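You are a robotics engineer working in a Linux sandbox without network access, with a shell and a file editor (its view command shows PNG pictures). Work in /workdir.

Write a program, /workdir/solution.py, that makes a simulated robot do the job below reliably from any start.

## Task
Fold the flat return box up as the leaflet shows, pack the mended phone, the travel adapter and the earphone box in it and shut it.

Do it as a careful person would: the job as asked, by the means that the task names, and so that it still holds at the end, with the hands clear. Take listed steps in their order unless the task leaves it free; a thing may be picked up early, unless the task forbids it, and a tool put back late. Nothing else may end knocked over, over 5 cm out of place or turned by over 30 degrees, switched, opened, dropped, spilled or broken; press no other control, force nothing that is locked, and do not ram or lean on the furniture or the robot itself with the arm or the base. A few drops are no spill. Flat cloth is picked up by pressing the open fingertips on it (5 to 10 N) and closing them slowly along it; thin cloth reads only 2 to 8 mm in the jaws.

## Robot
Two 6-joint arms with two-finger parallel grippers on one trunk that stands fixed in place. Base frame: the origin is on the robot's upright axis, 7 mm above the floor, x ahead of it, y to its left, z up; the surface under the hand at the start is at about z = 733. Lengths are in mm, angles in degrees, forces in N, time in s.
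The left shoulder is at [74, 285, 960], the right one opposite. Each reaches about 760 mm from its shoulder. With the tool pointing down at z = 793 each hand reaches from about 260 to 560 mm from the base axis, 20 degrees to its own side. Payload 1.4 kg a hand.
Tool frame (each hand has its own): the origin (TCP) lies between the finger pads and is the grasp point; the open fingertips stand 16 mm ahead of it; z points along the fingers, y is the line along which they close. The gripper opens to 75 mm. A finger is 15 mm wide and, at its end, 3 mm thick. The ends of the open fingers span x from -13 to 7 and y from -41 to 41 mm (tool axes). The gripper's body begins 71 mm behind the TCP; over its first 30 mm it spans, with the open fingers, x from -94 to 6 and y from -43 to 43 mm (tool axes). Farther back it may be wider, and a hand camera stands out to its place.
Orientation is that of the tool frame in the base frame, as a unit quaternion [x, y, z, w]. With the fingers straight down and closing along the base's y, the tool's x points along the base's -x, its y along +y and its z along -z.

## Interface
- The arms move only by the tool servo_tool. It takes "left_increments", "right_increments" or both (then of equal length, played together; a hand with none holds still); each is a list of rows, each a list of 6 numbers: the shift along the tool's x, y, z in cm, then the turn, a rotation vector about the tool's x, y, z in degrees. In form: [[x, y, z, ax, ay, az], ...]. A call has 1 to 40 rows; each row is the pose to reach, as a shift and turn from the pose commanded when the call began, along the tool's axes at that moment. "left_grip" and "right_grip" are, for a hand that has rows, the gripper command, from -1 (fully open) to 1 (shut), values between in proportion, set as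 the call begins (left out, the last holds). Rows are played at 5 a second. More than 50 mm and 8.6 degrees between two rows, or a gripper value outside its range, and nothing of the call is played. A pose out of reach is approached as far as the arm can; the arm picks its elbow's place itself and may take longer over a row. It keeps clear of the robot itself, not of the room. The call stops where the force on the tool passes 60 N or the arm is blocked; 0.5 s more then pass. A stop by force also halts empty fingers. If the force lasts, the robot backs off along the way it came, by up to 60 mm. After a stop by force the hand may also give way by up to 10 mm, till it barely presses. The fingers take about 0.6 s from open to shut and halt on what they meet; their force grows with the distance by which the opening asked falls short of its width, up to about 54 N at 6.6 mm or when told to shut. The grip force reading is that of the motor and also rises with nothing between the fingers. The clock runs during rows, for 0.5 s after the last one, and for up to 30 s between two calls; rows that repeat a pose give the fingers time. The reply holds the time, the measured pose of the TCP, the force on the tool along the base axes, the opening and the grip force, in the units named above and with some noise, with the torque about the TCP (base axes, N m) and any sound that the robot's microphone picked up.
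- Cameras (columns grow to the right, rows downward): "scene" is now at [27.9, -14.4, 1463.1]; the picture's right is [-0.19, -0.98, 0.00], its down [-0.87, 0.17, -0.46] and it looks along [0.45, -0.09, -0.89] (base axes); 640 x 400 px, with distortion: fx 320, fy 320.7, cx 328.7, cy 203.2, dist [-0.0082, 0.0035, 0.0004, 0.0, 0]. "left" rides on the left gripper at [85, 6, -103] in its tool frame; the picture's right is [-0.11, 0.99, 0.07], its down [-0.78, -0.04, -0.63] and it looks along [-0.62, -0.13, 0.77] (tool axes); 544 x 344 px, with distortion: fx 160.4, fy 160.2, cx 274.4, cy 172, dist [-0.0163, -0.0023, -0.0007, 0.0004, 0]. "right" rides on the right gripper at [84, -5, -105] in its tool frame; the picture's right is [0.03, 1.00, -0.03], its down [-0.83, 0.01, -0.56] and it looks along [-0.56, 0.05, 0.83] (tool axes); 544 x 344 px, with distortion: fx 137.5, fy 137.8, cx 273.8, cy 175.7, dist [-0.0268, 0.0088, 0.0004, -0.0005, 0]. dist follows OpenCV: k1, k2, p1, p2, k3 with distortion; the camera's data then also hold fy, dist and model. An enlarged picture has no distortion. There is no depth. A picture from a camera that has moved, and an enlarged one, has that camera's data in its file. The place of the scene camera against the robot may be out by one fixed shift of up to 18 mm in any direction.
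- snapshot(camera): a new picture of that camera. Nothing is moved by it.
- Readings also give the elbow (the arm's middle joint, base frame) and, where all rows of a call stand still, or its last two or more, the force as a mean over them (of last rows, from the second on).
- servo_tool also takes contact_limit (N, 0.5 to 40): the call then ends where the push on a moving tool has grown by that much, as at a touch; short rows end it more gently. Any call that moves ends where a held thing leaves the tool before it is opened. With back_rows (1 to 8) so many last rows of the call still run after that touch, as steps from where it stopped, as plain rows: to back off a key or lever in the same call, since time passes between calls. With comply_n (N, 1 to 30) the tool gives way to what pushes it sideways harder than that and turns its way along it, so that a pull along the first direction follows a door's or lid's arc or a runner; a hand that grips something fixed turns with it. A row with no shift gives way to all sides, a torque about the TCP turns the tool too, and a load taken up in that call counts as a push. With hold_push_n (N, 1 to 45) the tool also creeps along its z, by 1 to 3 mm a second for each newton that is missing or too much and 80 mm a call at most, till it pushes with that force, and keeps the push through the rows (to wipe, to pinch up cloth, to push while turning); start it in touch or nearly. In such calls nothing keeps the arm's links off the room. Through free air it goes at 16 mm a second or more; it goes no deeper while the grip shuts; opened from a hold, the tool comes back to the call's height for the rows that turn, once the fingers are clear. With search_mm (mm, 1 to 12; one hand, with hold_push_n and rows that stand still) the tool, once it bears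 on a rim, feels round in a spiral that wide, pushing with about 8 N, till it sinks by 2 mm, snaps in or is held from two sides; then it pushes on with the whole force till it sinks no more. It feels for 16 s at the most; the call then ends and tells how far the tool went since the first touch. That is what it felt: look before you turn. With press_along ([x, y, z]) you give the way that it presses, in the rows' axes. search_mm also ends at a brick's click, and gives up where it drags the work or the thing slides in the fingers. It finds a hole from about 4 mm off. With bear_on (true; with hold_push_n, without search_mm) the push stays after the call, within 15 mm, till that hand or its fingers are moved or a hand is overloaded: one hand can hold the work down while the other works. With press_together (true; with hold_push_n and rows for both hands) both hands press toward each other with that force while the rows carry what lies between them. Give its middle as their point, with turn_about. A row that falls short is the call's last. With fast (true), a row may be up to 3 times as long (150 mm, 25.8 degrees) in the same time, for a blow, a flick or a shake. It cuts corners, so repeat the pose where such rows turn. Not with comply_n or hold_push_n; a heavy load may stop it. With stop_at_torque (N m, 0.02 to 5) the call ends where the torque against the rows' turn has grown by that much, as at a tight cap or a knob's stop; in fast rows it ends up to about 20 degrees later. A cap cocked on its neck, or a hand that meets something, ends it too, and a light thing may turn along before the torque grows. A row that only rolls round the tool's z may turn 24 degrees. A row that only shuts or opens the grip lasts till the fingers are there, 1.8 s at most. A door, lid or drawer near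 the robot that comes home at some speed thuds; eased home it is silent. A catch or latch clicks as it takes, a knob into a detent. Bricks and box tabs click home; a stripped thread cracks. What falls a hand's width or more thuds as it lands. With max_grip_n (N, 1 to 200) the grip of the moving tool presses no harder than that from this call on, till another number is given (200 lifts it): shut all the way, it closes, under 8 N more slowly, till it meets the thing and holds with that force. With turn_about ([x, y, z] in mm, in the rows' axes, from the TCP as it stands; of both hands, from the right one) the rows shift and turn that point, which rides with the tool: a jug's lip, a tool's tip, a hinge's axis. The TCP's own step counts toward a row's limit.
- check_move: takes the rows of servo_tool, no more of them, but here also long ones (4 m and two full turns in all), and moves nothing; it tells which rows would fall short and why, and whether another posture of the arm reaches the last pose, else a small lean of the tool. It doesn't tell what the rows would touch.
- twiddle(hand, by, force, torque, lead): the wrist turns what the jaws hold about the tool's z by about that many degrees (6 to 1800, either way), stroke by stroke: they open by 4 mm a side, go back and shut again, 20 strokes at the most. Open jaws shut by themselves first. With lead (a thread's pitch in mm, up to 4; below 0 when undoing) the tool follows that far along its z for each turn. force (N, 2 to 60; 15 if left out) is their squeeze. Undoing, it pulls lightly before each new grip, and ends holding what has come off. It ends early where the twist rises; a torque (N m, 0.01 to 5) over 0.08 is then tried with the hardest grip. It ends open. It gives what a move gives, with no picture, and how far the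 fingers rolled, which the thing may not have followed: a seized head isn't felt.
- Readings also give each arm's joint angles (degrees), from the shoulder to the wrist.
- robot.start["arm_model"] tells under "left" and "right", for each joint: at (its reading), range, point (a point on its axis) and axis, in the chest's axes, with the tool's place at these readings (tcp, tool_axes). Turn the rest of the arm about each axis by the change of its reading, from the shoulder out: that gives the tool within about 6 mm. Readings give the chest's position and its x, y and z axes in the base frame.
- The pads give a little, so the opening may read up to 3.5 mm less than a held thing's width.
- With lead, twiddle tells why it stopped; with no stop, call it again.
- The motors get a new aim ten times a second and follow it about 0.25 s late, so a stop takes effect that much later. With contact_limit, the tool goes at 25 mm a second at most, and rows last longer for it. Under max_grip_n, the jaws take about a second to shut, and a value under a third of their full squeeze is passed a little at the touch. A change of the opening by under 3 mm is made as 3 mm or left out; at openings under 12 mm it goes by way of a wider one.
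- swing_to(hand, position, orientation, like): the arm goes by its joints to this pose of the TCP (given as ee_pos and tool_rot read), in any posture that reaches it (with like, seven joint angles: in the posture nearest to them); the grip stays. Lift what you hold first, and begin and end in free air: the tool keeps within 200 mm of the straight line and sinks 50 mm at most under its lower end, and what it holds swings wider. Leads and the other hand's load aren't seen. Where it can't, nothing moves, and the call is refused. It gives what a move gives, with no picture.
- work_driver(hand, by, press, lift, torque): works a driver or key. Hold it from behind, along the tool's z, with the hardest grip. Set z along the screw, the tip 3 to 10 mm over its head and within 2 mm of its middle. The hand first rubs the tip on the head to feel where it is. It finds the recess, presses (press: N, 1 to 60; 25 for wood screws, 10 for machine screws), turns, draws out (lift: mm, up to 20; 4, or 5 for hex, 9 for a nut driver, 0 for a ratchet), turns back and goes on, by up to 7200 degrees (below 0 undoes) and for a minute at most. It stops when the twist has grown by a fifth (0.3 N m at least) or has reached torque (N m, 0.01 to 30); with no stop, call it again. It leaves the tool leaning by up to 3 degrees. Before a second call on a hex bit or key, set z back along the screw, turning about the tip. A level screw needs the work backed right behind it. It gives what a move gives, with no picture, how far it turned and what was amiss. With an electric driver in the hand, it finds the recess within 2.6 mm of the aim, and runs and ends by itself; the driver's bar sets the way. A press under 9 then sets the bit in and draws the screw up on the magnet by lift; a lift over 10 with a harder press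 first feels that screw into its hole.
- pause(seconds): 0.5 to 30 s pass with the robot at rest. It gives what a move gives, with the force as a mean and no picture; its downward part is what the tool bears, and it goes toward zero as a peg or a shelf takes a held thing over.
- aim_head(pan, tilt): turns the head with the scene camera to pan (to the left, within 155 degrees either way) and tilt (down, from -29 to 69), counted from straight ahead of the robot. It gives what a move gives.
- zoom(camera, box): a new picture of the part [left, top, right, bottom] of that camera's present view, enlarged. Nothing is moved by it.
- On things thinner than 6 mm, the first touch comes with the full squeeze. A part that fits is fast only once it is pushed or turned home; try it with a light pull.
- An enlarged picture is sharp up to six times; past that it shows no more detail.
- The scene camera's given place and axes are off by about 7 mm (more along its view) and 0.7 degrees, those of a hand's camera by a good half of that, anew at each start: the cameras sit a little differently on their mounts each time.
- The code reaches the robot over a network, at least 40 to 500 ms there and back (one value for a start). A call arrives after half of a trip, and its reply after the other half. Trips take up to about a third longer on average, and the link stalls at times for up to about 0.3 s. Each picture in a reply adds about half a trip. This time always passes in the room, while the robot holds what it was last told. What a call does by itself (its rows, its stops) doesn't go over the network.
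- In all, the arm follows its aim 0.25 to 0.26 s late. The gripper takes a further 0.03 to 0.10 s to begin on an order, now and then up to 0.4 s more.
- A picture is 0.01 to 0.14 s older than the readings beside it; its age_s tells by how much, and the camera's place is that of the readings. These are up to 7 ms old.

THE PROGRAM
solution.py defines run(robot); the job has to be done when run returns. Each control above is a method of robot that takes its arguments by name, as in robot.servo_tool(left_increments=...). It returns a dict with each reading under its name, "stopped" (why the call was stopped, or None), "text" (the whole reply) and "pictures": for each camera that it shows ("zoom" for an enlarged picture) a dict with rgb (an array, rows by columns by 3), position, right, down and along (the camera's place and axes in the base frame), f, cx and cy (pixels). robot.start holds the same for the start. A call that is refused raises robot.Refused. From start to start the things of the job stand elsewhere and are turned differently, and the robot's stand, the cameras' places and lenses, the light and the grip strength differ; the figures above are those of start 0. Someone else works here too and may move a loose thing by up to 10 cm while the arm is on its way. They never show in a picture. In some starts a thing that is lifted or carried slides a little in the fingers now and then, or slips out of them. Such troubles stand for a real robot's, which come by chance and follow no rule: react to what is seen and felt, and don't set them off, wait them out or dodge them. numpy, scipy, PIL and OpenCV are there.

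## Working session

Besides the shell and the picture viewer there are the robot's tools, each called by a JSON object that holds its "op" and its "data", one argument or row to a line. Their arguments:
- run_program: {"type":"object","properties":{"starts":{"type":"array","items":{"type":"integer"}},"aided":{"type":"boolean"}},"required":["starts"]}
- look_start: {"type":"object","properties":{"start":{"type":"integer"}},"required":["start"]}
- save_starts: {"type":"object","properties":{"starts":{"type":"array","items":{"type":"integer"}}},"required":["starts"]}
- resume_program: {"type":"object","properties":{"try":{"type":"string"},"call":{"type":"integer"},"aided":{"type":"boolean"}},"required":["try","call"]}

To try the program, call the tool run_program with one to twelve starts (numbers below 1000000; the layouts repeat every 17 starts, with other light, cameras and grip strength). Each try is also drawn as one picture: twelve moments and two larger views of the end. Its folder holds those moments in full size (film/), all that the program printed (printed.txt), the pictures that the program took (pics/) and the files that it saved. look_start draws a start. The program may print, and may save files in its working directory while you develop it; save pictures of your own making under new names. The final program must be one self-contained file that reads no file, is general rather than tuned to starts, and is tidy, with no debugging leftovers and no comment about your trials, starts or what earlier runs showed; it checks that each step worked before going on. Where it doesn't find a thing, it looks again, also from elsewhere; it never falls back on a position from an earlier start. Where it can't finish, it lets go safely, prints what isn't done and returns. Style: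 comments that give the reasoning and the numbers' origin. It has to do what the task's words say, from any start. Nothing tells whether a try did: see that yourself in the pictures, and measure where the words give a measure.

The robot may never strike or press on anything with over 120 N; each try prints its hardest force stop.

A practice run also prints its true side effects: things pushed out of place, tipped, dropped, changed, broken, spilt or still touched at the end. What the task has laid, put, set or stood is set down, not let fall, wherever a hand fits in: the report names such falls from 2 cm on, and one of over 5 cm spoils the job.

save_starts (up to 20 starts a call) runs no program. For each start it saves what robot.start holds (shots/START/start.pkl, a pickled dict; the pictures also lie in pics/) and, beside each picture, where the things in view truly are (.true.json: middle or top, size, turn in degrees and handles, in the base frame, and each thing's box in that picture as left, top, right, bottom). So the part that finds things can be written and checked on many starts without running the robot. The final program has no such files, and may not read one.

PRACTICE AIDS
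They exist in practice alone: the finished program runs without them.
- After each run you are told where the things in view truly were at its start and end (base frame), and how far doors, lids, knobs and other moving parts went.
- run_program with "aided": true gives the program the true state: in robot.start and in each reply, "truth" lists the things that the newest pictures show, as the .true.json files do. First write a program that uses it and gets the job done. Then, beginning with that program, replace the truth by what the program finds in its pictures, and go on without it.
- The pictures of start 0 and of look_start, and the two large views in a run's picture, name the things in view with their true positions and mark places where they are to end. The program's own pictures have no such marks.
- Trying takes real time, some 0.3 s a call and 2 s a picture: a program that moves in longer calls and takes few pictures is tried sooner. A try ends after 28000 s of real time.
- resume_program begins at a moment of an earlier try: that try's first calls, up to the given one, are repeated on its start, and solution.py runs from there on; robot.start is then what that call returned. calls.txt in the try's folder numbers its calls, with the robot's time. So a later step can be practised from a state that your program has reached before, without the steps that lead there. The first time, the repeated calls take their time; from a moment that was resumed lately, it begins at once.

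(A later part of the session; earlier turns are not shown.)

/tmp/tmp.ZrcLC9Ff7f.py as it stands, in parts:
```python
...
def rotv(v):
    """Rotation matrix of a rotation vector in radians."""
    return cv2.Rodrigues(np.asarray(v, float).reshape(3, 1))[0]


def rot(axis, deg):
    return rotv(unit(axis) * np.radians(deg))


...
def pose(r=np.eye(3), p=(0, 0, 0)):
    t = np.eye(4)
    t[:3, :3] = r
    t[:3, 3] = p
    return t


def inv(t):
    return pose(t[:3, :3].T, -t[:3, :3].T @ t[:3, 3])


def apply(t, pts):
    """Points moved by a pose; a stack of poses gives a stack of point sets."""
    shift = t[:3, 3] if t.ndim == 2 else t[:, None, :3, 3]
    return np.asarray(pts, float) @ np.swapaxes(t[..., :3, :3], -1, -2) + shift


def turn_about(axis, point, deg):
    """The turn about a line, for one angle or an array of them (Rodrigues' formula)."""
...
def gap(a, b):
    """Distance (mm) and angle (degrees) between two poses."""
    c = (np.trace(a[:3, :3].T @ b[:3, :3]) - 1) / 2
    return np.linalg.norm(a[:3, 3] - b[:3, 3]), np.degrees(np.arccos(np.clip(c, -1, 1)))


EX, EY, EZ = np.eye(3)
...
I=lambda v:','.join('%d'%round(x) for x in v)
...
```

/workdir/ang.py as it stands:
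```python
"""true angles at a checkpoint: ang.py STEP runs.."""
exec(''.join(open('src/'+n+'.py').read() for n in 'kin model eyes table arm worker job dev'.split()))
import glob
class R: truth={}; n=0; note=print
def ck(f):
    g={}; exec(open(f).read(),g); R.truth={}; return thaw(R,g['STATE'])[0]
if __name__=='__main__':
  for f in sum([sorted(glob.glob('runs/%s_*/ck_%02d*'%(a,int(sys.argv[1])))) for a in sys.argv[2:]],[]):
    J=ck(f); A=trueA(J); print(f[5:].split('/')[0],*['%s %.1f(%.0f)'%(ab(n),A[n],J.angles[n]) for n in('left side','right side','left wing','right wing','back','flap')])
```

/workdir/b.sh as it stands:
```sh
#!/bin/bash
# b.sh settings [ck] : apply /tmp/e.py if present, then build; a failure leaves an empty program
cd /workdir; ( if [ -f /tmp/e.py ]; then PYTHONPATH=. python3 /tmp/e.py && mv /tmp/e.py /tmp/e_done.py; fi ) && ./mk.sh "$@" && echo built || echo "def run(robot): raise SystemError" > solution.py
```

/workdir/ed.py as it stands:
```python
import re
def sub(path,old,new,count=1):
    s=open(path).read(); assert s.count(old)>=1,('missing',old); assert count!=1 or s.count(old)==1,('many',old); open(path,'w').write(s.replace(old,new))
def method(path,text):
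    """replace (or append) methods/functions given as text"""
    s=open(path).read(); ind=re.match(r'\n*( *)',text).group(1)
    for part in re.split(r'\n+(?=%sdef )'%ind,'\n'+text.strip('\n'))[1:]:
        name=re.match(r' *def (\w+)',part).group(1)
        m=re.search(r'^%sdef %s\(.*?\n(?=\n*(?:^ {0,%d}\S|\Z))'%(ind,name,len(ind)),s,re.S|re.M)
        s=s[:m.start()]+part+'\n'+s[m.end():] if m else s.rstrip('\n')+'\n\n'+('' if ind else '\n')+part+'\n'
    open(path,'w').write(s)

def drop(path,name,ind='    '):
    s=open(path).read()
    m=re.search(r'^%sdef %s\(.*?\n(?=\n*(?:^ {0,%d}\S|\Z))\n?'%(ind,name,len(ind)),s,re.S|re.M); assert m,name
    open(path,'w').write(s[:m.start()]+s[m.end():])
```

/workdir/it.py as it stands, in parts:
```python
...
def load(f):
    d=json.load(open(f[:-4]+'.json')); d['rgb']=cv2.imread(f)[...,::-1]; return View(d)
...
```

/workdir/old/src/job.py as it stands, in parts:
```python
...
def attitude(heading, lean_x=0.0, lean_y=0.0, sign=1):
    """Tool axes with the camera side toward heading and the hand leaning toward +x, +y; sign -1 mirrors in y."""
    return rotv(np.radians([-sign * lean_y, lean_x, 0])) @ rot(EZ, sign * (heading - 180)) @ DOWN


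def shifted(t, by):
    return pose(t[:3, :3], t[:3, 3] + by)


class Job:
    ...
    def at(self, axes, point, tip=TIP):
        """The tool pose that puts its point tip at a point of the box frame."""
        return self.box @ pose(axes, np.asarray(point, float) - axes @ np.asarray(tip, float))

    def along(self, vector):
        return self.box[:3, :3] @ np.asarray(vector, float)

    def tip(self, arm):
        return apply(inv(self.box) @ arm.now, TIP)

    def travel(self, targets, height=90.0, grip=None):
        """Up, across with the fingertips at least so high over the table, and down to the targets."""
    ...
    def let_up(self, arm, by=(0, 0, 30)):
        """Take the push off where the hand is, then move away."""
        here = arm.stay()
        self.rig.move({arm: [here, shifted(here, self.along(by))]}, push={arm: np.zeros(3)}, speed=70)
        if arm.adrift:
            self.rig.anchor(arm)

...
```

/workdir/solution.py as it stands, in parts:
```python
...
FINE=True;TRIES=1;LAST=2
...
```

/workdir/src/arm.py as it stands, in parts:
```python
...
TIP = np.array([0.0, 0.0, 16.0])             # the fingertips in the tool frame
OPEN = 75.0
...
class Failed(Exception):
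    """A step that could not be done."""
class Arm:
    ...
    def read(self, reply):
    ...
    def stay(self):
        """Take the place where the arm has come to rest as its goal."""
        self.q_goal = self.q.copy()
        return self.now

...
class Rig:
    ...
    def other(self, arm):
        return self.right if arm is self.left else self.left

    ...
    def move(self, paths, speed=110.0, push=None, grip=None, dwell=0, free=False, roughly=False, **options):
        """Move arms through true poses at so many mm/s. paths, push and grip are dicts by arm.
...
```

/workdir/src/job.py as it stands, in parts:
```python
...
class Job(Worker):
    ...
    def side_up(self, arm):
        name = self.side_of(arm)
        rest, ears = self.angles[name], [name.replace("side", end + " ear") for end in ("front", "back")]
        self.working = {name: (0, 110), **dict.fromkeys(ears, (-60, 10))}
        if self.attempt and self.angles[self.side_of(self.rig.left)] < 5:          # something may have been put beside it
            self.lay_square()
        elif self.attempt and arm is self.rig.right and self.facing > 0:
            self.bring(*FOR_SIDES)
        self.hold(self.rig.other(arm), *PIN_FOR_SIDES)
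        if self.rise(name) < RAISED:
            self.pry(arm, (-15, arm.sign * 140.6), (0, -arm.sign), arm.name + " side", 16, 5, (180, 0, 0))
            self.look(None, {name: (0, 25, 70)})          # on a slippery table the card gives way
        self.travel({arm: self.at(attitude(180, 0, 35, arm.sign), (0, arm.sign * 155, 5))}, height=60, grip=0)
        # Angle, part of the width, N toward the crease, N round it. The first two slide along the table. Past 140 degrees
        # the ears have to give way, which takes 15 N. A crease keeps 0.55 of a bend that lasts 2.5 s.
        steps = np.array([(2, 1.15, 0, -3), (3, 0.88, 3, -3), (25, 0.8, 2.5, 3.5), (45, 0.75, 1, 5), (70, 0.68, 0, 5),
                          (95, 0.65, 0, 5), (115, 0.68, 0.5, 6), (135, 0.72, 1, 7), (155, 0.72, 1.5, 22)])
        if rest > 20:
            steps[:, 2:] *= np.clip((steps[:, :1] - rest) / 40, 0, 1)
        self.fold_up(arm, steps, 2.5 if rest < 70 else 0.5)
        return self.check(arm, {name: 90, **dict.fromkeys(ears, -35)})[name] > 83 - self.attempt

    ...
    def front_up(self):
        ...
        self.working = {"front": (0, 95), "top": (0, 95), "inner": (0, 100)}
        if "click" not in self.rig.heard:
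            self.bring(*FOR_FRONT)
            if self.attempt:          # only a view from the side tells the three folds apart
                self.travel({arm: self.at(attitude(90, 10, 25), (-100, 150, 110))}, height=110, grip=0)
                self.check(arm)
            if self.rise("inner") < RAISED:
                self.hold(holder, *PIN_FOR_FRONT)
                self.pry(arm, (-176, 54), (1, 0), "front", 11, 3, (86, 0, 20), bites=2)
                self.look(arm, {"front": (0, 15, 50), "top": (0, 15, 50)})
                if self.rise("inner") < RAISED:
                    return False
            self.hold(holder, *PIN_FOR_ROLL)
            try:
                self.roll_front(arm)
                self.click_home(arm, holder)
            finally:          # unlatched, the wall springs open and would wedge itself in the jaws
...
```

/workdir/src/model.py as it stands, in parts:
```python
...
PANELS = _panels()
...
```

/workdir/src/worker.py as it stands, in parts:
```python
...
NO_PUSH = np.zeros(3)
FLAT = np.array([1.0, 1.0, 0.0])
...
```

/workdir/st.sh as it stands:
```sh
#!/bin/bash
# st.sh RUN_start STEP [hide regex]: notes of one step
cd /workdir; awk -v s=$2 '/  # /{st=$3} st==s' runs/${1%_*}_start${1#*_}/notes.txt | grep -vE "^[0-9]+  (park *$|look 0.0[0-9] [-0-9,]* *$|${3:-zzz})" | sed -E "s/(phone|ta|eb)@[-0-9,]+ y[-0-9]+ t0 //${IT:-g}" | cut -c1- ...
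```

{"op": "resume_program", "data": {
  "try": "runs/121_start87",
  "call": 98,
  "aided": true
}}

```text
start 87: the program ran to its end; ended at 280 s after 36 calls; force stops 0; side effects: none; picture: runs/122_start87/film.png
truly, at the start (base frame, mm): flat return box middle [473.0, -197.0, 738.0], turned -112.0 degrees; mended phone middle [441.0, 160.0, 746.0], turned -11.0 degrees; flat return box inside top [474.0, -197.0, 740.0], turned -112.0 degrees; travel adapter middle [414.0, -424.0, 747.0], turned -8.0 degrees; earphone box middle [538.0, -420.0, 748.0], turned 22.0 degrees; flat return box inner wall middle [332.0, -141.0, 738.0], turned to -0.0 degrees (shut 90.0, open 0.0); flat return box left front ear middle [424.0, -53.0, 738.0], turned to -0.0 degrees (shut 90.0, open 0.0); flat return box wall top middle [357.0, -151.0, 738.0], turned to -0.0 degrees (shut 90.0, open 0.0); flat return box right front ear middle [339.0, -269.0, 738.0], turned to -0.0 degrees (shut 90.0, open 0.0); flat return box front wall middle [383.0, -161.0, 738.0], turned to -0.0 degrees (shut 90.0, open 0.0); flat return box right side middle [430.0, -305.0, 738.0], turned to 0.0 degrees (shut 90.0, open 0.0); flat return box right back ear middle [519.0, -340.0, 738.0], turned to 0.0 degrees (shut 90.0, open 0.0); flat return box left side middle [515.0, -89.0, 738.0], turned to 0.0 degrees (shut 90.0, open 0.0); blue charging lead middle [446.0, 239.0, 739.0]; flat return box back wall middle [562.0, -232.0, 738.0], turned to -0.0 degrees (shut 90.0, open 0.0); flat return box right lid wing middle [611.0, -365.0, 738.0], turned to 0.0 degrees (shut 90.0, open 0.0)
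truly, at the end (base frame, mm): flat return box middle [439.0, -56.0, 739.0], turned -91.0 degrees; mended phone middle [441.0, 160.0, 746.0], turned -11.0 degrees; flat return box inside top [441.0, -56.0, 740.0], turned -91.0 degrees; travel adapter middle [414.0, -424.0, 747.0], turned -8.0 degrees; earphone box middle [538.0, -420.0, 748.0], turned 22.0 degrees; green charging lead middle [457.0, 358.0, 739.0]; blue charging lead middle [446.0, 239.0, 739.0]; flat return box right front ear middle [341.0, -171.0, 739.0], turned to 0.0 degrees (shut 90.0, open 0.0); wide green plug middle [540.0, 412.0, 741.0], turned -91.0 degrees; flat return box right side middle [438.0, -172.0, 739.0], turned to 0.2 degrees (shut 90.0, open 0.0); wide blue plug middle [531.0, 247.0, 741.0], turned -127.0 degrees; flat return box left front ear middle [349.0, 55.0, 762.0], turned to -38.5 degrees (shut 90.0, open 0.0); narrow green plug middle [576.0, 321.0, 741.0], turned -111.0 degrees; narrow blue plug middle [561.0, 218.0, 741.0], turned -92.0 degrees; flat return box inner wall middle [288.0, -54.0, 739.0], turned to -0.0 degrees (shut 90.0, open 0.0); flat return box wall top middle [315.0, -55.0, 739.0], turned to -0.0 degrees (shut 90.0, open 0.0)
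truly, parts that move: flat return box inner wall turns from 90 (shut) to 0 (open) degrees: -0 at the start, -0 to -0 on the way, -0 at the end; flat return box left front ear turns from 90 (shut) to 0 (open) degrees: -0 at the start, -75.6 to -0 on the way, -38.5 at the end; flat return box wall top turns from 90 (shut) to 0 (open) degrees: -0 at the start, -0 to -0 on the way, -0 at the end; flat return box right front ear turns from 90 (shut) to 0 (open) degrees: -0 at the start, -0 to -0 on the way, 0 at the end; flat return box front wall turns from 90 (shut) to 0 (open) degrees: -0 at the start, -0 to 0.1 on the way, 0 at the end; flat return box right side turns from 90 (shut) to 0 (open) degrees: 0 at the start, 0 to 10.9 on the way, 0.2 at the end; flat return box right back ear turns from 90 (shut) to 0 (open) degrees: 0 at the start, 0 to 0.2 on the way, 0.1 at the end; flat return box left side turns from 90 (shut) to 0 (open) degrees: 0 at the start, 0 to 160.1 on the way, 88.3 at the end
```

```bash
cd /workdir && ./st.sh 122_87 2 | cut -c1-110; cat > fine.py <<'EOF'
"""fine.py RUN CK a b arm name: corner of the prying finger, lean, true angle"""
import sys,pickle
from ang import *
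r=sys.argv[1].split('_'); J=ck(sys.argv[2]); J=J[0] if isinstance(J,tuple) else J
a=J.rig.right if sys.argv[5]=='r' else J.rig.left
for n,k,rep,i in pickle.load(open(f'runs/{r[0]}_start{r[1]}/log.pkl','rb')):
    if int(sys.argv[3])<=i<=int(sys.argv[4]) and n in('servo_tool','pause'):
        a.read(rep); T=inv(J.box)@a.now; t={x['name'][16:]:x for x in rep['truth']}
        print(i,apply(T,(0,-9.5*a.sign,16)).round(1),'lean %.1f'%np.degrees(np.arcsin(-T[1,2]*a.sign)),'F',a.force.round(1),t.get(sys.argv[6],{}).get('now'),t.get(sys.argv[6],{}).get('centre'),t.get('',{}).get('tilt'))
EOF
python3 fine.py 122_87 runs/121_start87/ck_02_98.txt 107 116 r "right side"
```

```text
98  # 2 side_up 431,-29,0
102  hold l -31,31,-6 F -1,2,28 
107  open r -16,-142,-3 F -1,-3,10 w13 BOX 1,5,0 
108  bear r -16,-137,-3 F -2,-16,12 w13 BOX 1,5,0 
109  fine r -15,-137,-1 F -3,-16,0 w13 BOX 1,5,0 
110  fine r -15,-137,0 F 1,-14,0 w13 BOX 1,5,0 
111  lift r -15,-136,1 F 1,-15,0 w13 rs=4 BOX 1,5,0 
112  fine r -15,-136,2 F 2,-15,-1 w13 BOX 1,5,0 
113  fine r -15,-135,8 F 0,-15,-2 w13 rs=11 BOX 1,5,0 
114  fine r -17,-66,35 F 1,3,-1 w14 rs=0 BOX 2,-5,-1 
115  fine r -19,-50,46 F 0,0,-2 w14 BOX 4,-11,-1 
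116  fine r -18,-49,48 F 0,1,-2 w14 BOX 4,-11,-1 
117  fine r -19,-50,50 F 1,0,-1 w14 BOX 4,-11,-1 
118  fine r -17,-51,52 F 0,0,-1 w14 BOX 4,-11,-1 
119  fine r -18,-52,53 F 0,0,-1 w14 BOX 4,-11,-1 
120  lift r -17,-54,52 F 0,-1,-2 w14 BOX 4,-11,-1 
122  let go r -18,-68,69 F 2,2,-1 w14 BOX 4,-11,-1 
123  look 0.02 -1,1,1 rs 0/0
125  up r -13,-56,0 F -3,-4,13 
126  folded r -13,-56,0 F -3,-5,13 
126 AT side_up:1218 fold_up:1747
132  look 0.00 0,0,1 rs 1/0 rfe -5/0 rbe -1/0
133 AGAIN side_up the finger has slipped off the card
133 GAVE UP 2 folding the right side up
134  end 
107 [ -15.9 -134.    -2.6] lean 3.3 F [-0.9 -3.4  9.9] 0.2 [436.0, -158.0, 739.0] 0
108 [ -15.8 -129.5   -1.9] lean 4.0 F [ -2.1 -15.8  12.5] 0.2 [436.0, -158.0, 739.0] 0
109 [ -15.7 -128.9   -0.4] lean 4.0 F [ -2.7 -16.4  -0.3] 0.4 [436.0, -158.0, 739.0] 0
110 [ -15.2 -129.2    0.8] lean 5.7 F [  1.1 -14.4   0. ] 0.8 [436.0, -158.0, 739.0] 0
111 [ -15.4 -129.     3.7] lean 13.6 F [  1.2 -14.8  -0.1] 3.9 [436.0, -158.0, 740.0] 0
112 [ -15.6 -128.7    4.4] lean 13.8 F [  1.7 -15.   -0.6] 4.7 [436.0, -158.0, 741.0] 0
113 [ -15.4 -127.4    9.9] lean 14.2 F [ -0.1 -15.1  -1.7] 10.9 [436.0, -158.0, 743.0] 0
114 [-18.3 -59.8  39.8] lean 27.0 F [ 0.9  2.6 -0.9] 0.1 [437.0, -168.0, 739.0] 0
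115 [-19.8 -43.3  50.9] lean 31.6 F [ 0.1 -0.2 -1.6] 0.1 [438.0, -174.0, 739.0] 0
116 [-18.5 -43.   53. ] lean 31.6 F [ 0.1  0.7 -2.1] 0.1 [438.0, -174.0, 739.0] 0
```

```bash
cd /workdir && ls old exp; grep -rn -i -l "pry\|pad" old exp | head; cp src/job.py /tmp/job_before_pad.py; cat > /tmp/e.py <<'EOF'
from ed import *
J='src/job.py'
method(J,'''
    def pry(self, arm, edge, inward, crease, push, lift, turn):
        """Raise a flat panel: the outer finger's pad presses against its cut edge and takes it up by friction.

        The hand leans back a little, so that the other finger hovers over the card.
        """
        rig, holder, push = self.rig, self.rig.other(arm), push + 2 * min(self.attempt, 3)
        edge, inward = np.array([*edge, 0.0]), np.array([*inward, 0.0])
        axes = rot(np.cross(inward, EZ), 7) @ attitude(*turn, arm.sign)
        pad = TIP - (0, OPEN / 2 * np.sign(axes[:, 1] @ inward), 0)

        def from_pin():
            return self.tip(arm) + axes @ (pad - TIP) - self.tip(holder) * FLAT
        # On a slippery table 6 N slide the card, so the holder pushes back for just as long as the finger bears on the edge.
        pin, brace = holder.push, holder.push - self.along(0.5 * push * inward)
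        self.travel({arm: self.at(axes, edge - 9 * inward + 25 * EZ, pad)}, height=65, grip=OPEN)
        rig.move({arm: self.at(axes, edge - 9 * inward - 2 * EZ, pad)}, speed=40, dwell=1)
        rig.move({arm: shifted(arm.stay(), self.along(6 * inward - EZ))}, push={arm: self.along(7 * inward - 6 * EZ)}, dwell=1)
        self.say("open", arm)  # DEV
        if from_pin()[2] > 8:
            raise Failed("something lies beside the card")
        rig.move({arm: shifted(arm.stay(), self.along(inward)), holder: holder.goal},
                 push={arm: self.along(push * inward - 5 * EZ), holder: brace}, dwell=1)
        self.say("bear", arm)  # DEV
        bite, (_, point, axis, _) = from_pin(), PANELS[crease]
        if (bite + self.tip(holder) - edge) @ inward > 18:
            raise Failed("the finger has slipped over the card's edge")
        for angles in ((0.5, 2, 6), range(9, 50, 5)):
            path, forces, braces, start = [], [], [], bite + self.tip(holder) * FLAT
            for angle in angles:
                fold = turn_about(axis, (*point, 0), angle)
                path.append(self.at(axes, start + apply(fold, edge) - edge, pad))
                # The push turns less than the path: it would hold down a short panel that lags behind.
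                fade = np.interp(angle, (6, 20, 55), (1, 0.8, 0.4))
                force = fade * push * inward + lift * min(1.0, 0.1 + angle / 22) * EZ
                forces.append(self.along(rot(axis, angle * (1 if crease == "front" else 0.5)) @ force))
                braces.append(pin + (brace - pin) * fade * np.interp(angle, (15, 45), (1, 0)))          # as the crease gives way
            if FINE:  # DEV
                for p, f, b in zip(path[:-1], forces, braces): rig.move({arm: p, holder: holder.goal}, push={arm: f, holder: b}, speed=40); self.say("fine", arm)  # DEV
                path, forces, braces = path[-1:], forces[-1:], braces[-1:]  # DEV
            rig.move({arm: path, holder: [holder.goal] * len(path)}, push={arm: forces, holder: braces}, speed=40)
            self.say("lift", arm)  # DEV
            if (from_pin() - bite) @ inward > 12:          # done, or slipped off
                break
        rig.move({arm: arm.stay(), holder: holder.goal}, push={arm: NO_PUSH, holder: pin})
        self.let_up(arm, -14 * inward + 20 * EZ)          # back along the arc, since the panel follows the finger
        self.say("let go", arm)  # DEV
''')
sub(J,"(86, 0, 20), bites=2)","(86, 0, 20))")
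EOF
./b.sh "FINE=True;TRIES=1;LAST=2" runs/121_start87/ck_02_98.txt; sed -i 's/(0,-9.5\*a.sign,16)/(0,a.width\/2*a.sign,16)/' fine.py
```

```text
exp:
aid.py
base0.py
base1.py
base2.py
e1.py
e10.py
e11.py
e12.py
e2.py
e3.py
e4.py
e5.py
e6.py
e7.py
e8.py
e9.py
f1.py
f2.py
f3.py
f4.py
mu.py
p1.py
w1.py

old:
dry.py
exp
src
src_078
old/src/job.py
old/src_078/worker.py
old/src_078/job.py
exp/f2.py
exp/w1.py
built
```

{"op": "resume_program", "data": {
  "try": "runs/121_start87",
  "call": 98,
  "aided": true
}}

```text
start 87: the program ran to its end; ended at 258 s after 24 calls; force stops 0; side effects: none; picture: runs/123_start87/film.png
truly, at the start (base frame, mm): flat return box middle [473.0, -197.0, 738.0], turned -112.0 degrees; mended phone middle [441.0, 160.0, 746.0], turned -11.0 degrees; flat return box inside top [474.0, -197.0, 740.0], turned -112.0 degrees; travel adapter middle [414.0, -424.0, 747.0], turned -8.0 degrees; earphone box middle [538.0, -420.0, 748.0], turned 22.0 degrees; flat return box inner wall middle [332.0, -141.0, 738.0], turned to -0.0 degrees (shut 90.0, open 0.0); flat return box left front ear middle [424.0, -53.0, 738.0], turned to -0.0 degrees (shut 90.0, open 0.0); flat return box wall top middle [357.0, -151.0, 738.0], turned to -0.0 degrees (shut 90.0, open 0.0); flat return box right front ear middle [339.0, -269.0, 738.0], turned to -0.0 degrees (shut 90.0, open 0.0); flat return box front wall middle [383.0, -161.0, 738.0], turned to -0.0 degrees (shut 90.0, open 0.0); flat return box right side middle [430.0, -305.0, 738.0], turned to 0.0 degrees (shut 90.0, open 0.0); flat return box right back ear middle [519.0, -340.0, 738.0], turned to 0.0 degrees (shut 90.0, open 0.0); flat return box left side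 middle [515.0, -89.0, 738.0], turned to 0.0 degrees (shut 90.0, open 0.0); blue charging lead middle [446.0, 239.0, 739.0]; flat return box back wall middle [562.0, -232.0, 738.0], turned to -0.0 degrees (shut 90.0, open 0.0); flat return box right lid wing middle [611.0, -365.0, 738.0], turned to 0.0 degrees (shut 90.0, open 0.0)
truly, at the end (base frame, mm): flat return box middle [421.0, 44.0, 739.0], turned -84.0 degrees; mended phone middle [430.0, 174.0, 746.0], turned -3.0 degrees; flat return box inside top [423.0, 44.0, 740.0], turned -84.0 degrees; travel adapter middle [414.0, -424.0, 747.0], turned -8.0 degrees; earphone box middle [538.0, -420.0, 748.0], turned 22.0 degrees; green charging lead middle [457.0, 358.0, 739.0]; flat return box left front ear middle [319.0, 144.0, 762.0], turned to -38.4 degrees (shut 90.0, open 0.0); blue charging lead middle [446.0, 239.0, 739.0]; flat return box right front ear middle [337.0, -82.0, 739.0], turned to 0.0 degrees (shut 90.0, open 0.0); flat return box left side middle [411.0, 136.0, 763.0], turned to 87.9 degrees (shut 90.0, open 0.0); wide green plug middle [540.0, 412.0, 741.0], turned -91.0 degrees; wide blue plug middle [531.0, 247.0, 741.0], turned -127.0 degrees; flat return box right side middle [434.0, -72.0, 739.0], turned to 0.2 degrees (shut 90.0, open 0.0); flat return box left back ear middle [500.0, 161.0, 762.0], turned to -34.9 degrees (shut 90.0, open 0.0); narrow green plug middle [576.0, 321.0, 741.0], turned -111.0 degrees; narrow blue plug middle [561.0, 218.0, 741.0], turned -92.0 degrees
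truly, parts that move: flat return box inner wall turns from 90 (shut) to 0 (open) degrees: -0 at the start, -0 to -0 on the way, -0 at the end; flat return box left front ear turns from 90 (shut) to 0 (open) degrees: -0 at the start, -38.6 to -0 on the way, -38.4 at the end; flat return box wall top turns from 90 (shut) to 0 (open) degrees: -0 at the start, -0 to -0 on the way, -0 at the end; flat return box right front ear turns from 90 (shut) to 0 (open) degrees: -0 at the start, -0 to -0 on the way, 0 at the end; flat return box front wall turns from 90 (shut) to 0 (open) degrees: -0 at the start, -0 to -0 on the way, -0 at the end; flat return box right side turns from 90 (shut) to 0 (open) degrees: 0 at the start, 0 to 0.2 on the way, 0.2 at the end; flat return box right back ear turns from 90 (shut) to 0 (open) degrees: 0 at the start, 0 to 0.2 on the way, 0.2 at the end; flat return box left side turns from 90 (shut) to 0 (open) degrees: 0 at the start, 0 to 88.6 on the way, 87.9 at the end
```

```bash
cd /workdir && ./st.sh 123_87 2 fine | cut -c1-110; python3 fine.py 123_87 runs/121_start87/ck_02_98.txt 105 120 r "right side"
```

```text
98  # 2 side_up 431,-29,0
102  hold l -31,31,-5 F 0,2,28 
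106  open r -17,-99,2 F -4,-5,7 w75 
107  bear r -16,-95,3 F -3,-15,6 w75 
108 STOP None ['row 1 (row 1: the arm would meet the other arm; short by 16.0 mm and 2.0 degrees)']
108 AT side_up:1209 pry:1350 move:820 play:788
109 STOP None ['row 1 (row 1: the arm would meet the other arm; short by 11.0 mm and 2.0 degrees)']
110 STOP None ['row 1 (row 1: the arm would meet the other arm; short by 10.0 mm and 2.0 degrees)']
114 ANCHOR REFUSED
116 ANCHOR REFUSED
118  park lbe=-35 BOX -15,91,6 
119 LOOK! 0.61 -12,-70,2 rs 106/0 rfe -0/0 rbe 6/0
120  look 0.01 0,0,0 rs 1/0 rfe -0/0 rbe -1/0
121 AGAIN side_up a move was cut short: out of reach
121 GAVE UP 2 folding the right side up
122  end 
105 [ -17.3 -148.7   -2.4] lean 7.0 F [ 0.3 -0.5  3.2] 0.1 [436.0, -163.0, 739.0] 0
106 [ -17.  -137.4   -2.8] lean 7.5 F [-4.  -5.2  7.4] 0.1 [436.0, -163.0, 739.0] 0
107 [ -16.7 -133.3   -2.3] lean 8.0 F [ -2.6 -15.1   6.1] 0.1 [436.0, -163.0, 739.0] 0
108 [ -16.7 -133.2   -2.2] lean 7.9 F [ -2.9 -15.9   5.8] 0.1 [436.0, -163.0, 739.0] 0
109 [ -16.2 -131.8   -2.2] lean 8.0 F [ -2.7 -14.6   5.5] -0.0 [436.0, -161.0, 738.0] 0
110 [ -16.1 -131.9   -2.1] lean 8.0 F [ -1.  -14.2   6. ] -0.0 [436.0, -161.0, 738.0] 0
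111 [ -8.  -55.9   1.1] lean 22.3 F [-1.7 -0.5 -0.2] 0.2 [436.0, -78.0, 739.0] 0
113 [ -5.5 -17.5  31.1] lean 35.9 F [ 2.9  4.1 -4.2] 0.2 [434.0, -72.0, 739.0] 0
115 [ -0.3 -28.1  81.3] lean 45.8 F [  3.8   9.1 -10.1] 0.2 [434.0, -72.0, 739.0] 0
117 [-183.5 -334.5   72.2] lean 15.6 F [ 1.9 -0.5  0.2] 0.2 [434.0, -72.0, 739.0] 90
118 [-175.2 -300.    82.5] lean 15.4 F [ 1.7 -0.5 -0.8] 0.2 [434.0, -72.0, 739.0] 90
```

```bash
cd /workdir && python3 - <<'EOF'
import pickle
from ang import *
J=ck('runs/121_start87/ck_02_98.txt'); J=J[0] if isinstance(J,tuple) else J
L=pickle.load(open('runs/123_start87/log.pkl','rb'))
C={a:a.commanded.copy() for a in J.rig.arms}
for n,k,rep,i in L:
    if n!='servo_tool': continue
    short=[(x,rep[x]) for x in rep if 'out of reach' in x]
    out=[]
    for a in J.rig.arms:
        rows=k.get(a.name+'_increments'); a.read(rep)
        if rows:
            T=lambda r:pose(rotv(np.radians(r[3:])),10*np.array(r[:3]))
            if short: out.append('%s rows %d first %s'%(a.name,len(rows),np.round(gap(np.eye(4),T(rows[0])),1)))
            else: C[a]=C[a]@T(rows[-1])
        out.append('%s cmd-read %s'%(a.name[0],I((C[a]-a.reading)[:3,3])))
    if i>104: print(i,short,out)
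    if i==108: print([l for l in rep['text'].splitlines() if not l.startswith(('left_','right_','chest','head','truth'))])
EOF
cat > /tmp/e.py <<'EOF'
from ed import *
J='src/job.py'
sub(J,"axes = rot(np.cross(inward, EZ), 7) @","axes = rot(np.cross(inward, EZ), 12) @")
sub(J,"pad = TIP - (0, OPEN / 2 * np","pad = TIP - (0, 14 * np")
sub(J,"height=65, grip=OPEN)","height=65, grip=28)")
sub(J,'arm.name + " side", 16, 5,','arm.name + " side", 13, 5,')
EOF
./b.sh "FINE=True;TRIES=1;LAST=2" runs/121_start87/ck_02_98.txt
```

```text
105 [] ['l cmd-read -53,64,-84', 'r cmd-read -5,-4,-11']
106 [] ['l cmd-read -53,64,-84', 'r cmd-read 4,27,-13']
107 [] ['l cmd-read -45,21,-77', 'r cmd-read 6,76,5']
108 [('right hand out of reach, approached as far as the arm can', 'row 1 (row 1: the arm would meet the other arm; short by 16.0 mm and 2.0 degrees)')] ['left rows 2 first [0. 0.]', 'l cmd-read -45,21,-77', 'right rows 2 first [16.6  1.7]', 'r cmd-read 6,76,5']
['t: 238.0', 'right hand out of reach, approached as far as the arm can: row 1 (row 1: the arm would meet the other arm; short by 16.0 mm and 2.0 degrees)', "left joints allow a turn about the tool's z of: [0.0, -80.0]", "right joints allow a turn about the tool's z of: [90.0, 0.0]"]
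109 [('right hand out of reach, approached as far as the arm can', 'row 1 (row 1: the arm would meet the other arm; short by 11.0 mm and 2.0 degrees)')] ['left rows 5 first [7.2 0.7]', 'l cmd-read -44,29,-81', 'right rows 5 first [11.6  2. ]', 'r cmd-read 6,75,5']
110 [('right hand out of reach, approached as far as the arm can', 'row 1 (row 1: the arm would meet the other arm; short by 10.0 mm and 2.0 degrees)')] ['l cmd-read -44,29,-81', 'right rows 13 first [11.   1.9]', 'r cmd-read 6,75,5']
111 [] ['l cmd-read 5,-8,10', 'r cmd-read -1,5,-7']
113 [] ['l cmd-read -32,25,-91', 'r cmd-read -2,-3,19']
115 [] ['l cmd-read -32,59,-130', 'r cmd-read 2,-5,45']
117 [] ['l cmd-read -18,5,-6', 'r cmd-read -4,-2,1']
118 [] ['l cmd-read -18,4,-7', 'r cmd-read -4,-2,0']
built
```

{"op": "resume_program", "data": {
  "try": "runs/121_start87",
  "call": 98,
  "aided": true
}}

```text
start 87: the program ran to its end; ended at 274 s after 33 calls; force stops 0; side effects: none; picture: runs/124_start87/film.png
truly, at the start (base frame, mm): flat return box middle [473.0, -197.0, 738.0], turned -112.0 degrees; mended phone middle [441.0, 160.0, 746.0], turned -11.0 degrees; flat return box inside top [474.0, -197.0, 740.0], turned -112.0 degrees; travel adapter middle [414.0, -424.0, 747.0], turned -8.0 degrees; earphone box middle [538.0, -420.0, 748.0], turned 22.0 degrees; flat return box inner wall middle [332.0, -141.0, 738.0], turned to -0.0 degrees (shut 90.0, open 0.0); flat return box left front ear middle [424.0, -53.0, 738.0], turned to -0.0 degrees (shut 90.0, open 0.0); flat return box wall top middle [357.0, -151.0, 738.0], turned to -0.0 degrees (shut 90.0, open 0.0); flat return box right front ear middle [339.0, -269.0, 738.0], turned to -0.0 degrees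 (shut 90.0, open 0.0); flat return box front wall middle [383.0, -161.0, 738.0], turned to -0.0 degrees (shut 90.0, open 0.0); flat return box right side middle [430.0, -305.0, 738.0], turned to 0.0 degrees (shut 90.0, open 0.0); flat return box right back ear middle [519.0, -340.0, 738.0], turned to 0.0 degrees (shut 90.0, open 0.0); flat return box left side middle [515.0, -89.0, 738.0], turned to 0.0 degrees (shut 90.0, open 0.0); blue charging lead middle [446.0, 239.0, 739.0]; flat return box back wall middle [562.0, -232.0, 738.0], turned to -0.0 degrees (shut 90.0, open 0.0); flat return box right lid wing middle [611.0, -365.0, 738.0], turned to 0.0 degrees (shut 90.0, open 0.0)
truly, at the end (base frame, mm): flat return box middle [435.0, -46.0, 739.0], turned -90.0 degrees; mended phone middle [441.0, 160.0, 746.0], turned -11.0 degrees; flat return box inside top [437.0, -46.0, 740.0], turned -90.0 degrees; travel adapter middle [414.0, -424.0, 747.0], turned -8.0 degrees; earphone box middle [538.0, -420.0, 748.0], turned 22.0 degrees; green charging lead middle [457.0, 358.0, 739.0]; blue charging lead middle [446.0, 239.0, 739.0]; flat return box right front ear middle [344.0, -156.0, 763.0], turned to -39.9 degrees (shut 90.0, open 0.0); wide green plug middle [540.0, 412.0, 741.0], turned -91.0 degrees; wide blue plug middle [531.0, 247.0, 741.0], turned -127.0 degrees; flat return box left front ear middle [345.0, 65.0, 763.0], turned to -38.6 degrees (shut 90.0, open 0.0); flat return box right side middle [435.0, -137.0, 763.0], turned to 89.7 degrees (shut 90.0, open 0.0); narrow green plug middle [576.0, 321.0, 741.0], turned -111.0 degrees; narrow blue plug middle [561.0, 218.0, 741.0], turned -92.0 degrees; flat return box inner wall middle [284.0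, -45.0, 739.0], turned to -0.0 degrees (shut 90.0, open 0.0); flat return box right back ear middle [524.0, -155.0, 763.0], turned to -39.9 degrees (shut 90.0, open 0.0)
truly, parts that move: flat return box inner wall turns from 90 (shut) to 0 (open) degrees: -0 at the start, -0 to -0 on the way, -0 at the end; flat return box left front ear turns from 90 (shut) to 0 (open) degrees: -0 at the start, -38.6 to -0 on the way, -38.6 at the end; flat return box wall top turns from 90 (shut) to 0 (open) degrees: -0 at the start, -0 to -0 on the way, -0 at the end; flat return box right front ear turns from 90 (shut) to 0 (open) degrees: -0 at the start, -76.4 to -0 on the way, -39.9 at the end; flat return box front wall turns from 90 (shut) to 0 (open) degrees: -0 at the start, -0 to 0.1 on the way, 0.1 at the end; flat return box right side turns from 90 (shut) to 0 (open) degrees: 0 at the start, 0 to 160.3 on the way, 89.7 at the end; flat return box right back ear turns from 90 (shut) to 0 (open) degrees: 0 at the start, -76.3 to 0 on the way, -39.9 at the end; flat return box left side turns from 90 (shut) to 0 (open) degrees: 0 at the start, 0 to 88.6 on the way, 88.5 at the end
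```

```bash
cd /workdir && ./st.sh 124_87 2 fine | cut -c1-110; python3 fine.py 124_87 runs/121_start87/ck_02_98.txt 105 120 r "right side"
```

```text
98  # 2 side_up 431,-29,0
102  hold l -30,31,-4 F -1,2,28 
106  open r -15,-122,1 F -3,-5,7 w28 
107  bear r -15,-119,1 F -2,-13,5 w29 
110  lift r -15,-118,7 F 1,-13,-1 w29 rs=4 
119  lift r -10,-61,55 F 0,0,-1 w28 
121  let go r -9,-73,76 F 1,0,0 w28 
122  look 0.03 0,0,0 rs 5/6
124  up r -1,-56,17 F -1,-8,20 rs=148 rfe=-31 rbe=-31 
125  folded r -1,-52,11 F 0,-5,16 rs=160 rfe=-76 rbe=-76 
126  free r 2,-149,38 F 0,-1,-1 rs=90 rfe=-40 rbe=-40 
128  look 0.02 -1,1,0 rs 89/90 rfe -40/-40 rbe -39/-40
131  end 
105 [ -16.8 -150.4   -2.4] lean 11.8 F [ 0.3 -0.3  3.9] 0.1 [435.0, -164.0, 739.0] 0
106 [ -15.2 -137.8   -2.4] lean 12.7 F [-2.5 -5.5  7.4] -0.0 [436.0, -164.0, 738.0] 0
107 [ -15.4 -135.1   -2. ] lean 12.9 F [ -1.9 -12.7   5.4] 0.1 [436.0, -164.0, 739.0] 0
108 [ -14.7 -134.4   -0.3] lean 13.1 F [ -1.  -14.3   1.3] 0.1 [436.0, -164.0, 739.0] 0
109 [-1.470e+01 -1.344e+02  1.000e-01] lean 13.1 F [ -0.8 -13.7  -1.2] 0.1 [436.0, -164.0, 739.0] 0
110 [ -14.8 -134.3    3.4] lean 13.0 F [  1.1 -13.   -1.1] 3.8 [436.0, -164.0, 740.0] 0
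111 [ -14.8 -134.4    6. ] lean 13.0 F [ -0.2 -14.2  -1.9] 7.1 [436.0, -163.0, 742.0] 0
112 [ -14.6 -133.7   11.3] lean 13.0 F [  0.1 -11.9  -2.4] 13.2 [436.0, -163.0, 744.0] 0
113 [ -14.6 -131.8   17.2] lean 12.9 F [  0.  -12.5  -1. ] 20.8 [436.0, -162.0, 747.0] 0
114 [-13.5 -85.   33.5] lean 20.1 F [-0.6  2.1 -0.4] 6.2 [436.0, -163.0, 741.0] 0
115 [-10.5 -74.8  38.9] lean 22.4 F [-0.2 -0.6 -0.3] 6.2 [436.0, -163.0, 741.0] 0
116 [-10.6 -73.9  41.6] lean 22.3 F [ 0.6 -0.7 -1.3] 6.2 [436.0, -163.0, 741.0] 0
117 [-12.1 -73.8  44. ] lean 22.3 F [-0.2 -0.4 -0.7] 6.2 [436.0, -163.0, 741.0] 0
118 [-11.9 -74.7  46.7] lean 21.6 F [ 0.6  0.2 -1.6] 6.2 [436.0, -163.0, 741.0] 0
119 [ -9.9 -75.6  49.7] lean 21.1 F [-0.4 -0.3 -0.6] 6.2 [436.0, -163.0, 741.0] 0
120 [ -9.8 -72.3  52.1] lean 21.4 F [-0.7 -0.8 -0.7] 6.2 [436.0, -163.0, 741.0] 0
```

```bash
cd /workdir && grep -h "STOP" runs/*/notes.txt | grep "\['" | sed 's/^[0-9]* //' | cut -c1-230 | sort | uniq | awk 'NR%3==1' | head -8; cat > /tmp/e.py <<'EOF'
from ed import *
J='src/job.py'
sub(J,'''                # The push turns less than the path: it would hold down a short panel that lags behind.
                fade = np.interp(angle, (6, 20, 55), (1, 0.8, 0.4))
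                force = fade * push * inward + lift * min(1.0, 0.1 + angle / 22) * EZ
                forces.append(self.along(rot(axis, angle * (1 if crease == "front" else 0.5)) @ force))
''','''                fade = np.interp(angle, (6, 20, 55), (1, 0.6, 0.4)) if crease == "front" else np.interp(angle, (30, 55), (1, 0.7))
                force = fade * push * inward + lift * min(1.0, 0.1 + angle / 15) * EZ
                forces.append(self.along(rot(axis, angle) @ force))
''')
sub(J,'arm.name + " side", 13, 5,','arm.name + " side", 14, 4,')
EOF
./b.sh "FINE=True;TRIES=1;LAST=2" runs/121_start87/ck_02_98.txt; sed -i '2a import numpy; numpy.set_printoptions(suppress=True)' fine.py
```

```text
STOP None ['row 1 (row 1: the arm would meet the other arm; short by 10.0 mm and 2.0 degrees)']
STOP None ['row 1 (row 1: the arm would meet the other arm; short by 15.0 mm and 3.0 degrees)']
STOP None ['row 1 (row 1: the arm would meet the other arm; short by 22.0 mm and 0.0 degrees)']
STOP None ['row 1 (row 1: the arm would meet the other arm; short by 33.0 mm and 4.0 degrees)']
STOP None ['row 1 (row 1: the arm would meet the other arm; short by 4.0 mm and 1.0 degrees)']
STOP None ['row 1 (row 1: the arm would meet the other arm; short by 77.0 mm and 13.0 degrees)']
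STOP None ['row 16 (row 16: the arm would meet the other arm; short by 6.0 mm and 0.0 degrees)']
STOP None ['row 2 (row 2: the arm would meet the other arm; short by 11.0 mm and 0.0 degrees)']
built
```

{"op": "resume_program", "data": {
  "try": "runs/121_start87",
  "call": 98,
  "aided": true
}}

```text
start 87: the program ran to its end; ended at 274 s after 33 calls; force stops 0; side effects: none; picture: runs/125_start87/film.png
truly, at the start (base frame, mm): flat return box middle [473.0, -197.0, 738.0], turned -112.0 degrees; mended phone middle [441.0, 160.0, 746.0], turned -11.0 degrees; flat return box inside top [474.0, -197.0, 740.0], turned -112.0 degrees; travel adapter middle [414.0, -424.0, 747.0], turned -8.0 degrees; earphone box middle [538.0, -420.0, 748.0], turned 22.0 degrees; flat return box inner wall middle [332.0, -141.0, 738.0], turned to -0.0 degrees (shut 90.0, open 0.0); flat return box left front ear middle [424.0, -53.0, 738.0], turned to -0.0 degrees (shut 90.0, open 0.0); flat return box wall top middle [357.0, -151.0, 738.0], turned to -0.0 degrees (shut 90.0, open 0.0); flat return box right front ear middle [339.0, -269.0, 738.0], turned to -0.0 degrees (shut 90.0, open 0.0); flat return box front wall middle [383.0, -161.0, 738.0], turned to -0.0 degrees (shut 90.0, open 0.0); flat return box right side middle [430.0, -305.0, 738.0], turned to 0.0 degrees (shut 90.0, open 0.0); flat return box right back ear middle [519.0, -340.0, 738.0], turned to 0.0 degrees (shut 90.0, open 0.0); flat return box left side middle [515.0, -89.0, 738.0], turned to 0.0 degrees (shut 90.0, open 0.0); blue charging lead middle [446.0, 239.0, 739.0]; flat return box back wall middle [562.0, -232.0, 738.0], turned to -0.0 degrees (shut 90.0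, open 0.0); flat return box right lid wing middle [611.0, -365.0, 738.0], turned to 0.0 degrees (shut 90.0, open 0.0)
truly, at the end (base frame, mm): flat return box middle [437.0, -40.0, 739.0], turned -90.0 degrees; mended phone middle [441.0, 160.0, 746.0], turned -11.0 degrees; flat return box inside top [438.0, -40.0, 740.0], turned -90.0 degrees; travel adapter middle [414.0, -424.0, 747.0], turned -8.0 degrees; earphone box middle [538.0, -420.0, 748.0], turned 22.0 degrees; green charging lead middle [457.0, 358.0, 739.0]; blue charging lead middle [446.0, 239.0, 739.0]; flat return box right front ear middle [347.0, -151.0, 763.0], turned to -41.1 degrees (shut 90.0, open 0.0); wide green plug middle [540.0, 412.0, 741.0], turned -91.0 degrees; flat return box left front ear middle [345.0, 70.0, 763.0], turned to -38.6 degrees (shut 90.0, open 0.0); wide blue plug middle [531.0, 247.0, 741.0], turned -127.0 degrees; flat return box right side middle [437.0, -131.0, 763.0], turned to 90.6 degrees (shut 90.0, open 0.0); narrow green plug middle [576.0, 321.0, 741.0], turned -111.0 degrees; narrow blue plug middle [561.0, 218.0, 741.0], turned -92.0 degrees; flat return box left side middle [436.0, 52.0, 763.0], turned to 88.5 degrees (shut 90.0, open 0.0); flat return box inner wall middle [285.0, -41.0, 739.0], turned to -0.0 degrees (shut 90.0, open 0.0)
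truly, parts that move: flat return box inner wall turns from 90 (shut) to 0 (open) degrees: -0 at the start, -0 to -0 on the way, -0 at the end; flat return box left front ear turns from 90 (shut) to 0 (open) degrees: -0 at the start, -38.6 to -0 on the way, -38.6 at the end; flat return box wall top turns from 90 (shut) to 0 (open) degrees: -0 at the start, -0 to -0 on the way, -0 at the end; flat return box right front ear turns from 90 (shut) to 0 (open) degrees: -0 at the start, -77.6 to -0 on the way, -41.1 at the end; flat return box front wall turns from 90 (shut) to 0 (open) degrees: -0 at the start, -0 to 0.1 on the way, 0.1 at the end; flat return box right side turns from 90 (shut) to 0 (open) degrees: 0 at the start, 0 to 160.7 on the way, 90.6 at the end; flat return box right back ear turns from 90 (shut) to 0 (open) degrees: 0 at the start, -77.6 to 0 on the way, -41.1 at the end; flat return box left side turns from 90 (shut) to 0 (open) degrees: 0 at the start, 0 to 88.6 on the way, 88.5 at the end
```

```bash
cd /workdir && ./st.sh 125_87 2 fine | cut -c1-110 | head -9; python3 fine.py 125_87 runs/121_start87/ck_02_98.txt 106 120 r "right side" | cut -c1-90
```

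```text
98  # 2 side_up 431,-29,0
102  hold l -32,31,-7 F -1,4,28 
106  open r -15,-122,1 F -3,-6,7 w28 
107  bear r -15,-119,2 F -2,-13,6 w29 
110  lift r -15,-118,6 F 0,-15,-2 w29 rs=2 
119  lift r -16,-53,39 F -2,-1,-1 w28 BOX 2,6,0 
121  let go r -13,-61,61 F 0,1,-1 w28 BOX 2,6,0 
122  look 0.03 -1,0,1 rs 3/4
124  up r 2,-51,19 F -2,-7,19 rs=150 rfe=-36 rbe=-36 
106 [ -15.2 -137.4   -2.2] lean 12.9 F [-2.9 -5.9  6.9] -0.0 [436.0, -163.0, 738.0] 0
107 [ -15.4 -134.5   -1.7] lean 13.2 F [ -1.5 -12.7   6.1] 0.1 [436.0, -163.0, 739.0] 0
108 [ -14.8 -133.6    0.1] lean 13.3 F [ -0.6 -14.    0.3] 0.1 [436.0, -163.0, 739.0] 0
109 [ -14.9 -133.7    0.2] lean 13.2 F [ -0.2 -13.8  -1.8] 0.1 [436.0, -163.0, 739.0] 0
110 [ -14.8 -133.7    2.3] lean 13.2 F [  0.3 -14.7  -2. ] 2.5 [436.0, -163.0, 740.0] 0
111 [ -14.9 -133.5    4.1] lean 13.1 F [ -0.1 -15.2  -1.5] 4.6 [436.0, -163.0, 740.0] 0
112 [ -14.7 -132.9    8.7] lean 12.8 F [  0.3 -14.5  -1.8] 9.9 [436.0, -163.0, 743.0] 0
113 [ -14.8 -132.6    9.9] lean 12.8 F [  0.4 -15.6  -1.3] 11.2 [436.0, -163.0, 743.0] 0
114 [ -14.3 -131.6   10.7] lean 12.7 F [ -0.2 -14.2  -1.5] 12.4 [437.0, -162.0, 744.0] 0
115 [ -14.1 -129.9   12.1] lean 12.5 F [  0.3 -14.   -1.8] 14.3 [437.0, -160.0, 745.0] 0
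116 [ -13.2 -127.    16.2] lean 12.2 F [  1.1 -12.9  -2.2] 19.5 [438.0, -157.0, 747.0] 0
117 [-15.4 -91.   25.8] lean 17.3 F [-0.4  0.1 -0.8] 3.9 [438.0, -157.0, 740.0] 0
118 [-14.4 -66.9  34.1] lean 21.3 F [-0.9 -0.7 -0.8] 3.9 [438.0, -157.0, 740.0] 0
119 [-16.1 -68.   34.2] lean 21.0 F [-1.8 -0.9 -1.1] 3.9 [438.0, -157.0, 740.0] 0
120 [-13.9 -60.8  37.3] lean 21.7 F [ 0.5 -0.3 -0.6] 3.9 [438.0, -157.0, 740.0] 0
```

```bash
cd /workdir && cat > /tmp/e.py <<'EOF'
from ed import *
J='src/job.py'
sub(J,"path.append(self.at(axes, start + apply(fold, edge) - edge, pad))","path.append(self.at(rot(axis, min(0.8 * angle, 18)) @ axes, start + apply(fold, edge) - edge, pad))")
sub(J,"forces.append(self.along(rot(axis, angle) @ force))","forces.append(self.along(rot(axis, angle * (1 if crease == 'front' else 0.5)) @ force))")
sub(J,"np.interp(angle, (30, 55), (1, 0.7))","np.interp(angle, (20, 50), (1, 0.5))")
EOF
./b.sh "FINE=True;TRIES=1;LAST=2" runs/121_start87/ck_02_98.txt
```

```text
built
```

{"op": "resume_program", "data": {
  "try": "runs/121_start87",
  "call": 98,
  "aided": true
}}

```text
start 87: the program ran to its end; ended at 275 s after 33 calls; force stops 0; side effects: none; picture: runs/126_start87/film.png
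truly, at the start (base frame, mm): flat return box middle [473.0, -197.0, 738.0], turned -112.0 degrees; mended phone middle [441.0, 160.0, 746.0], turned -11.0 degrees; flat return box inside top [474.0, -197.0, 740.0], turned -112.0 degrees; travel adapter middle [414.0, -424.0, 747.0], turned -8.0 degrees; earphone box middle [538.0, -420.0, 748.0], turned 22.0 degrees; flat return box inner wall middle [332.0, -141.0, 738.0], turned to -0.0 degrees (shut 90.0, open 0.0); flat return box left front ear middle [424.0, -53.0, 738.0], turned to -0.0 degrees (shut 90.0, open 0.0); flat return box wall top middle [357.0, -151.0, 738.0], turned to -0.0 degrees (shut 90.0, open 0.0); flat return box right front ear middle [339.0, -269.0, 738.0], turned to -0.0 degrees (shut 90.0, open 0.0); flat return box front wall middle [383.0, -161.0, 738.0], turned to -0.0 degrees (shut 90.0, open 0.0); flat return box right side middle [430.0, -305.0, 738.0], turned to 0.0 degrees (shut 90.0, open 0.0); flat return box right back ear middle [519.0, -340.0, 738.0], turned to 0.0 degrees (shut 90.0, open 0.0); flat return box left side middle [515.0, -89.0, 738.0], turned to 0.0 degrees (shut 90.0, open 0.0); blue charging lead middle [446.0, 239.0, 739.0]; flat return box back wall middle [562.0, -232.0, 738.0], turned to -0.0 degrees (shut 90.0, open 0.0); flat return box right lid wing middle [611.0, -365.0, 738.0], turned to 0.0 degrees (shut 90.0, open 0.0)
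truly, at the end (base frame, mm): flat return box middle [436.0, -45.0, 739.0], turned -90.0 degrees; mended phone middle [441.0, 160.0, 746.0], turned -11.0 degrees; flat return box inside top [438.0, -45.0, 740.0], turned -90.0 degrees; travel adapter middle [414.0, -424.0, 747.0], turned -8.0 degrees; earphone box middle [538.0, -420.0, 748.0], turned 22.0 degrees; green charging lead middle [457.0, 358.0, 739.0]; blue charging lead middle [446.0, 239.0, 739.0]; flat return box right front ear middle [345.0, -156.0, 763.0], turned to -39.8 degrees (shut 90.0, open 0.0); wide green plug middle [540.0, 412.0, 741.0], turned -91.0 degrees; wide blue plug middle [531.0, 247.0, 741.0], turned -127.0 degrees; flat return box left front ear middle [345.0, 65.0, 763.0], turned to -38.6 degrees (shut 90.0, open 0.0); flat return box right side middle [436.0, -137.0, 763.0], turned to 89.6 degrees (shut 90.0, open 0.0); narrow green plug middle [576.0, 321.0, 741.0], turned -111.0 degrees; narrow blue plug middle [561.0, 218.0, 741.0], turned -92.0 degrees; flat return box inner wall middle [285.0, -45.0, 739.0], turned to -0.0 degrees (shut 90.0, open 0.0); flat return box wall top middle [312.0, -45.0, 739.0], turned to -0.0 degrees (shut 90.0, open 0.0)
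truly, parts that move: flat return box inner wall turns from 90 (shut) to 0 (open) degrees: -0 at the start, -0 to -0 on the way, -0 at the end; flat return box left front ear turns from 90 (shut) to 0 (open) degrees: -0 at the start, -38.6 to -0 on the way, -38.6 at the end; flat return box wall top turns from 90 (shut) to 0 (open) degrees: -0 at the start, -0 to -0 on the way, -0 at the end; flat return box right front ear turns from 90 (shut) to 0 (open) degrees: -0 at the start, -76.3 to -0 on the way, -39.8 at the end; flat return box front wall turns from 90 (shut) to 0 (open) degrees: -0 at the start, -0 to -0 on the way, 0 at the end; flat return box right side turns from 90 (shut) to 0 (open) degrees: 0 at the start, 0 to 160.3 on the way, 89.6 at the end; flat return box right back ear turns from 90 (shut) to 0 (open) degrees: 0 at the start, -76.2 to 0 on the way, -39.8 at the end; flat return box left side turns from 90 (shut) to 0 (open) degrees: 0 at the start, 0 to 88.6 on the way, 88.5 at the end
```

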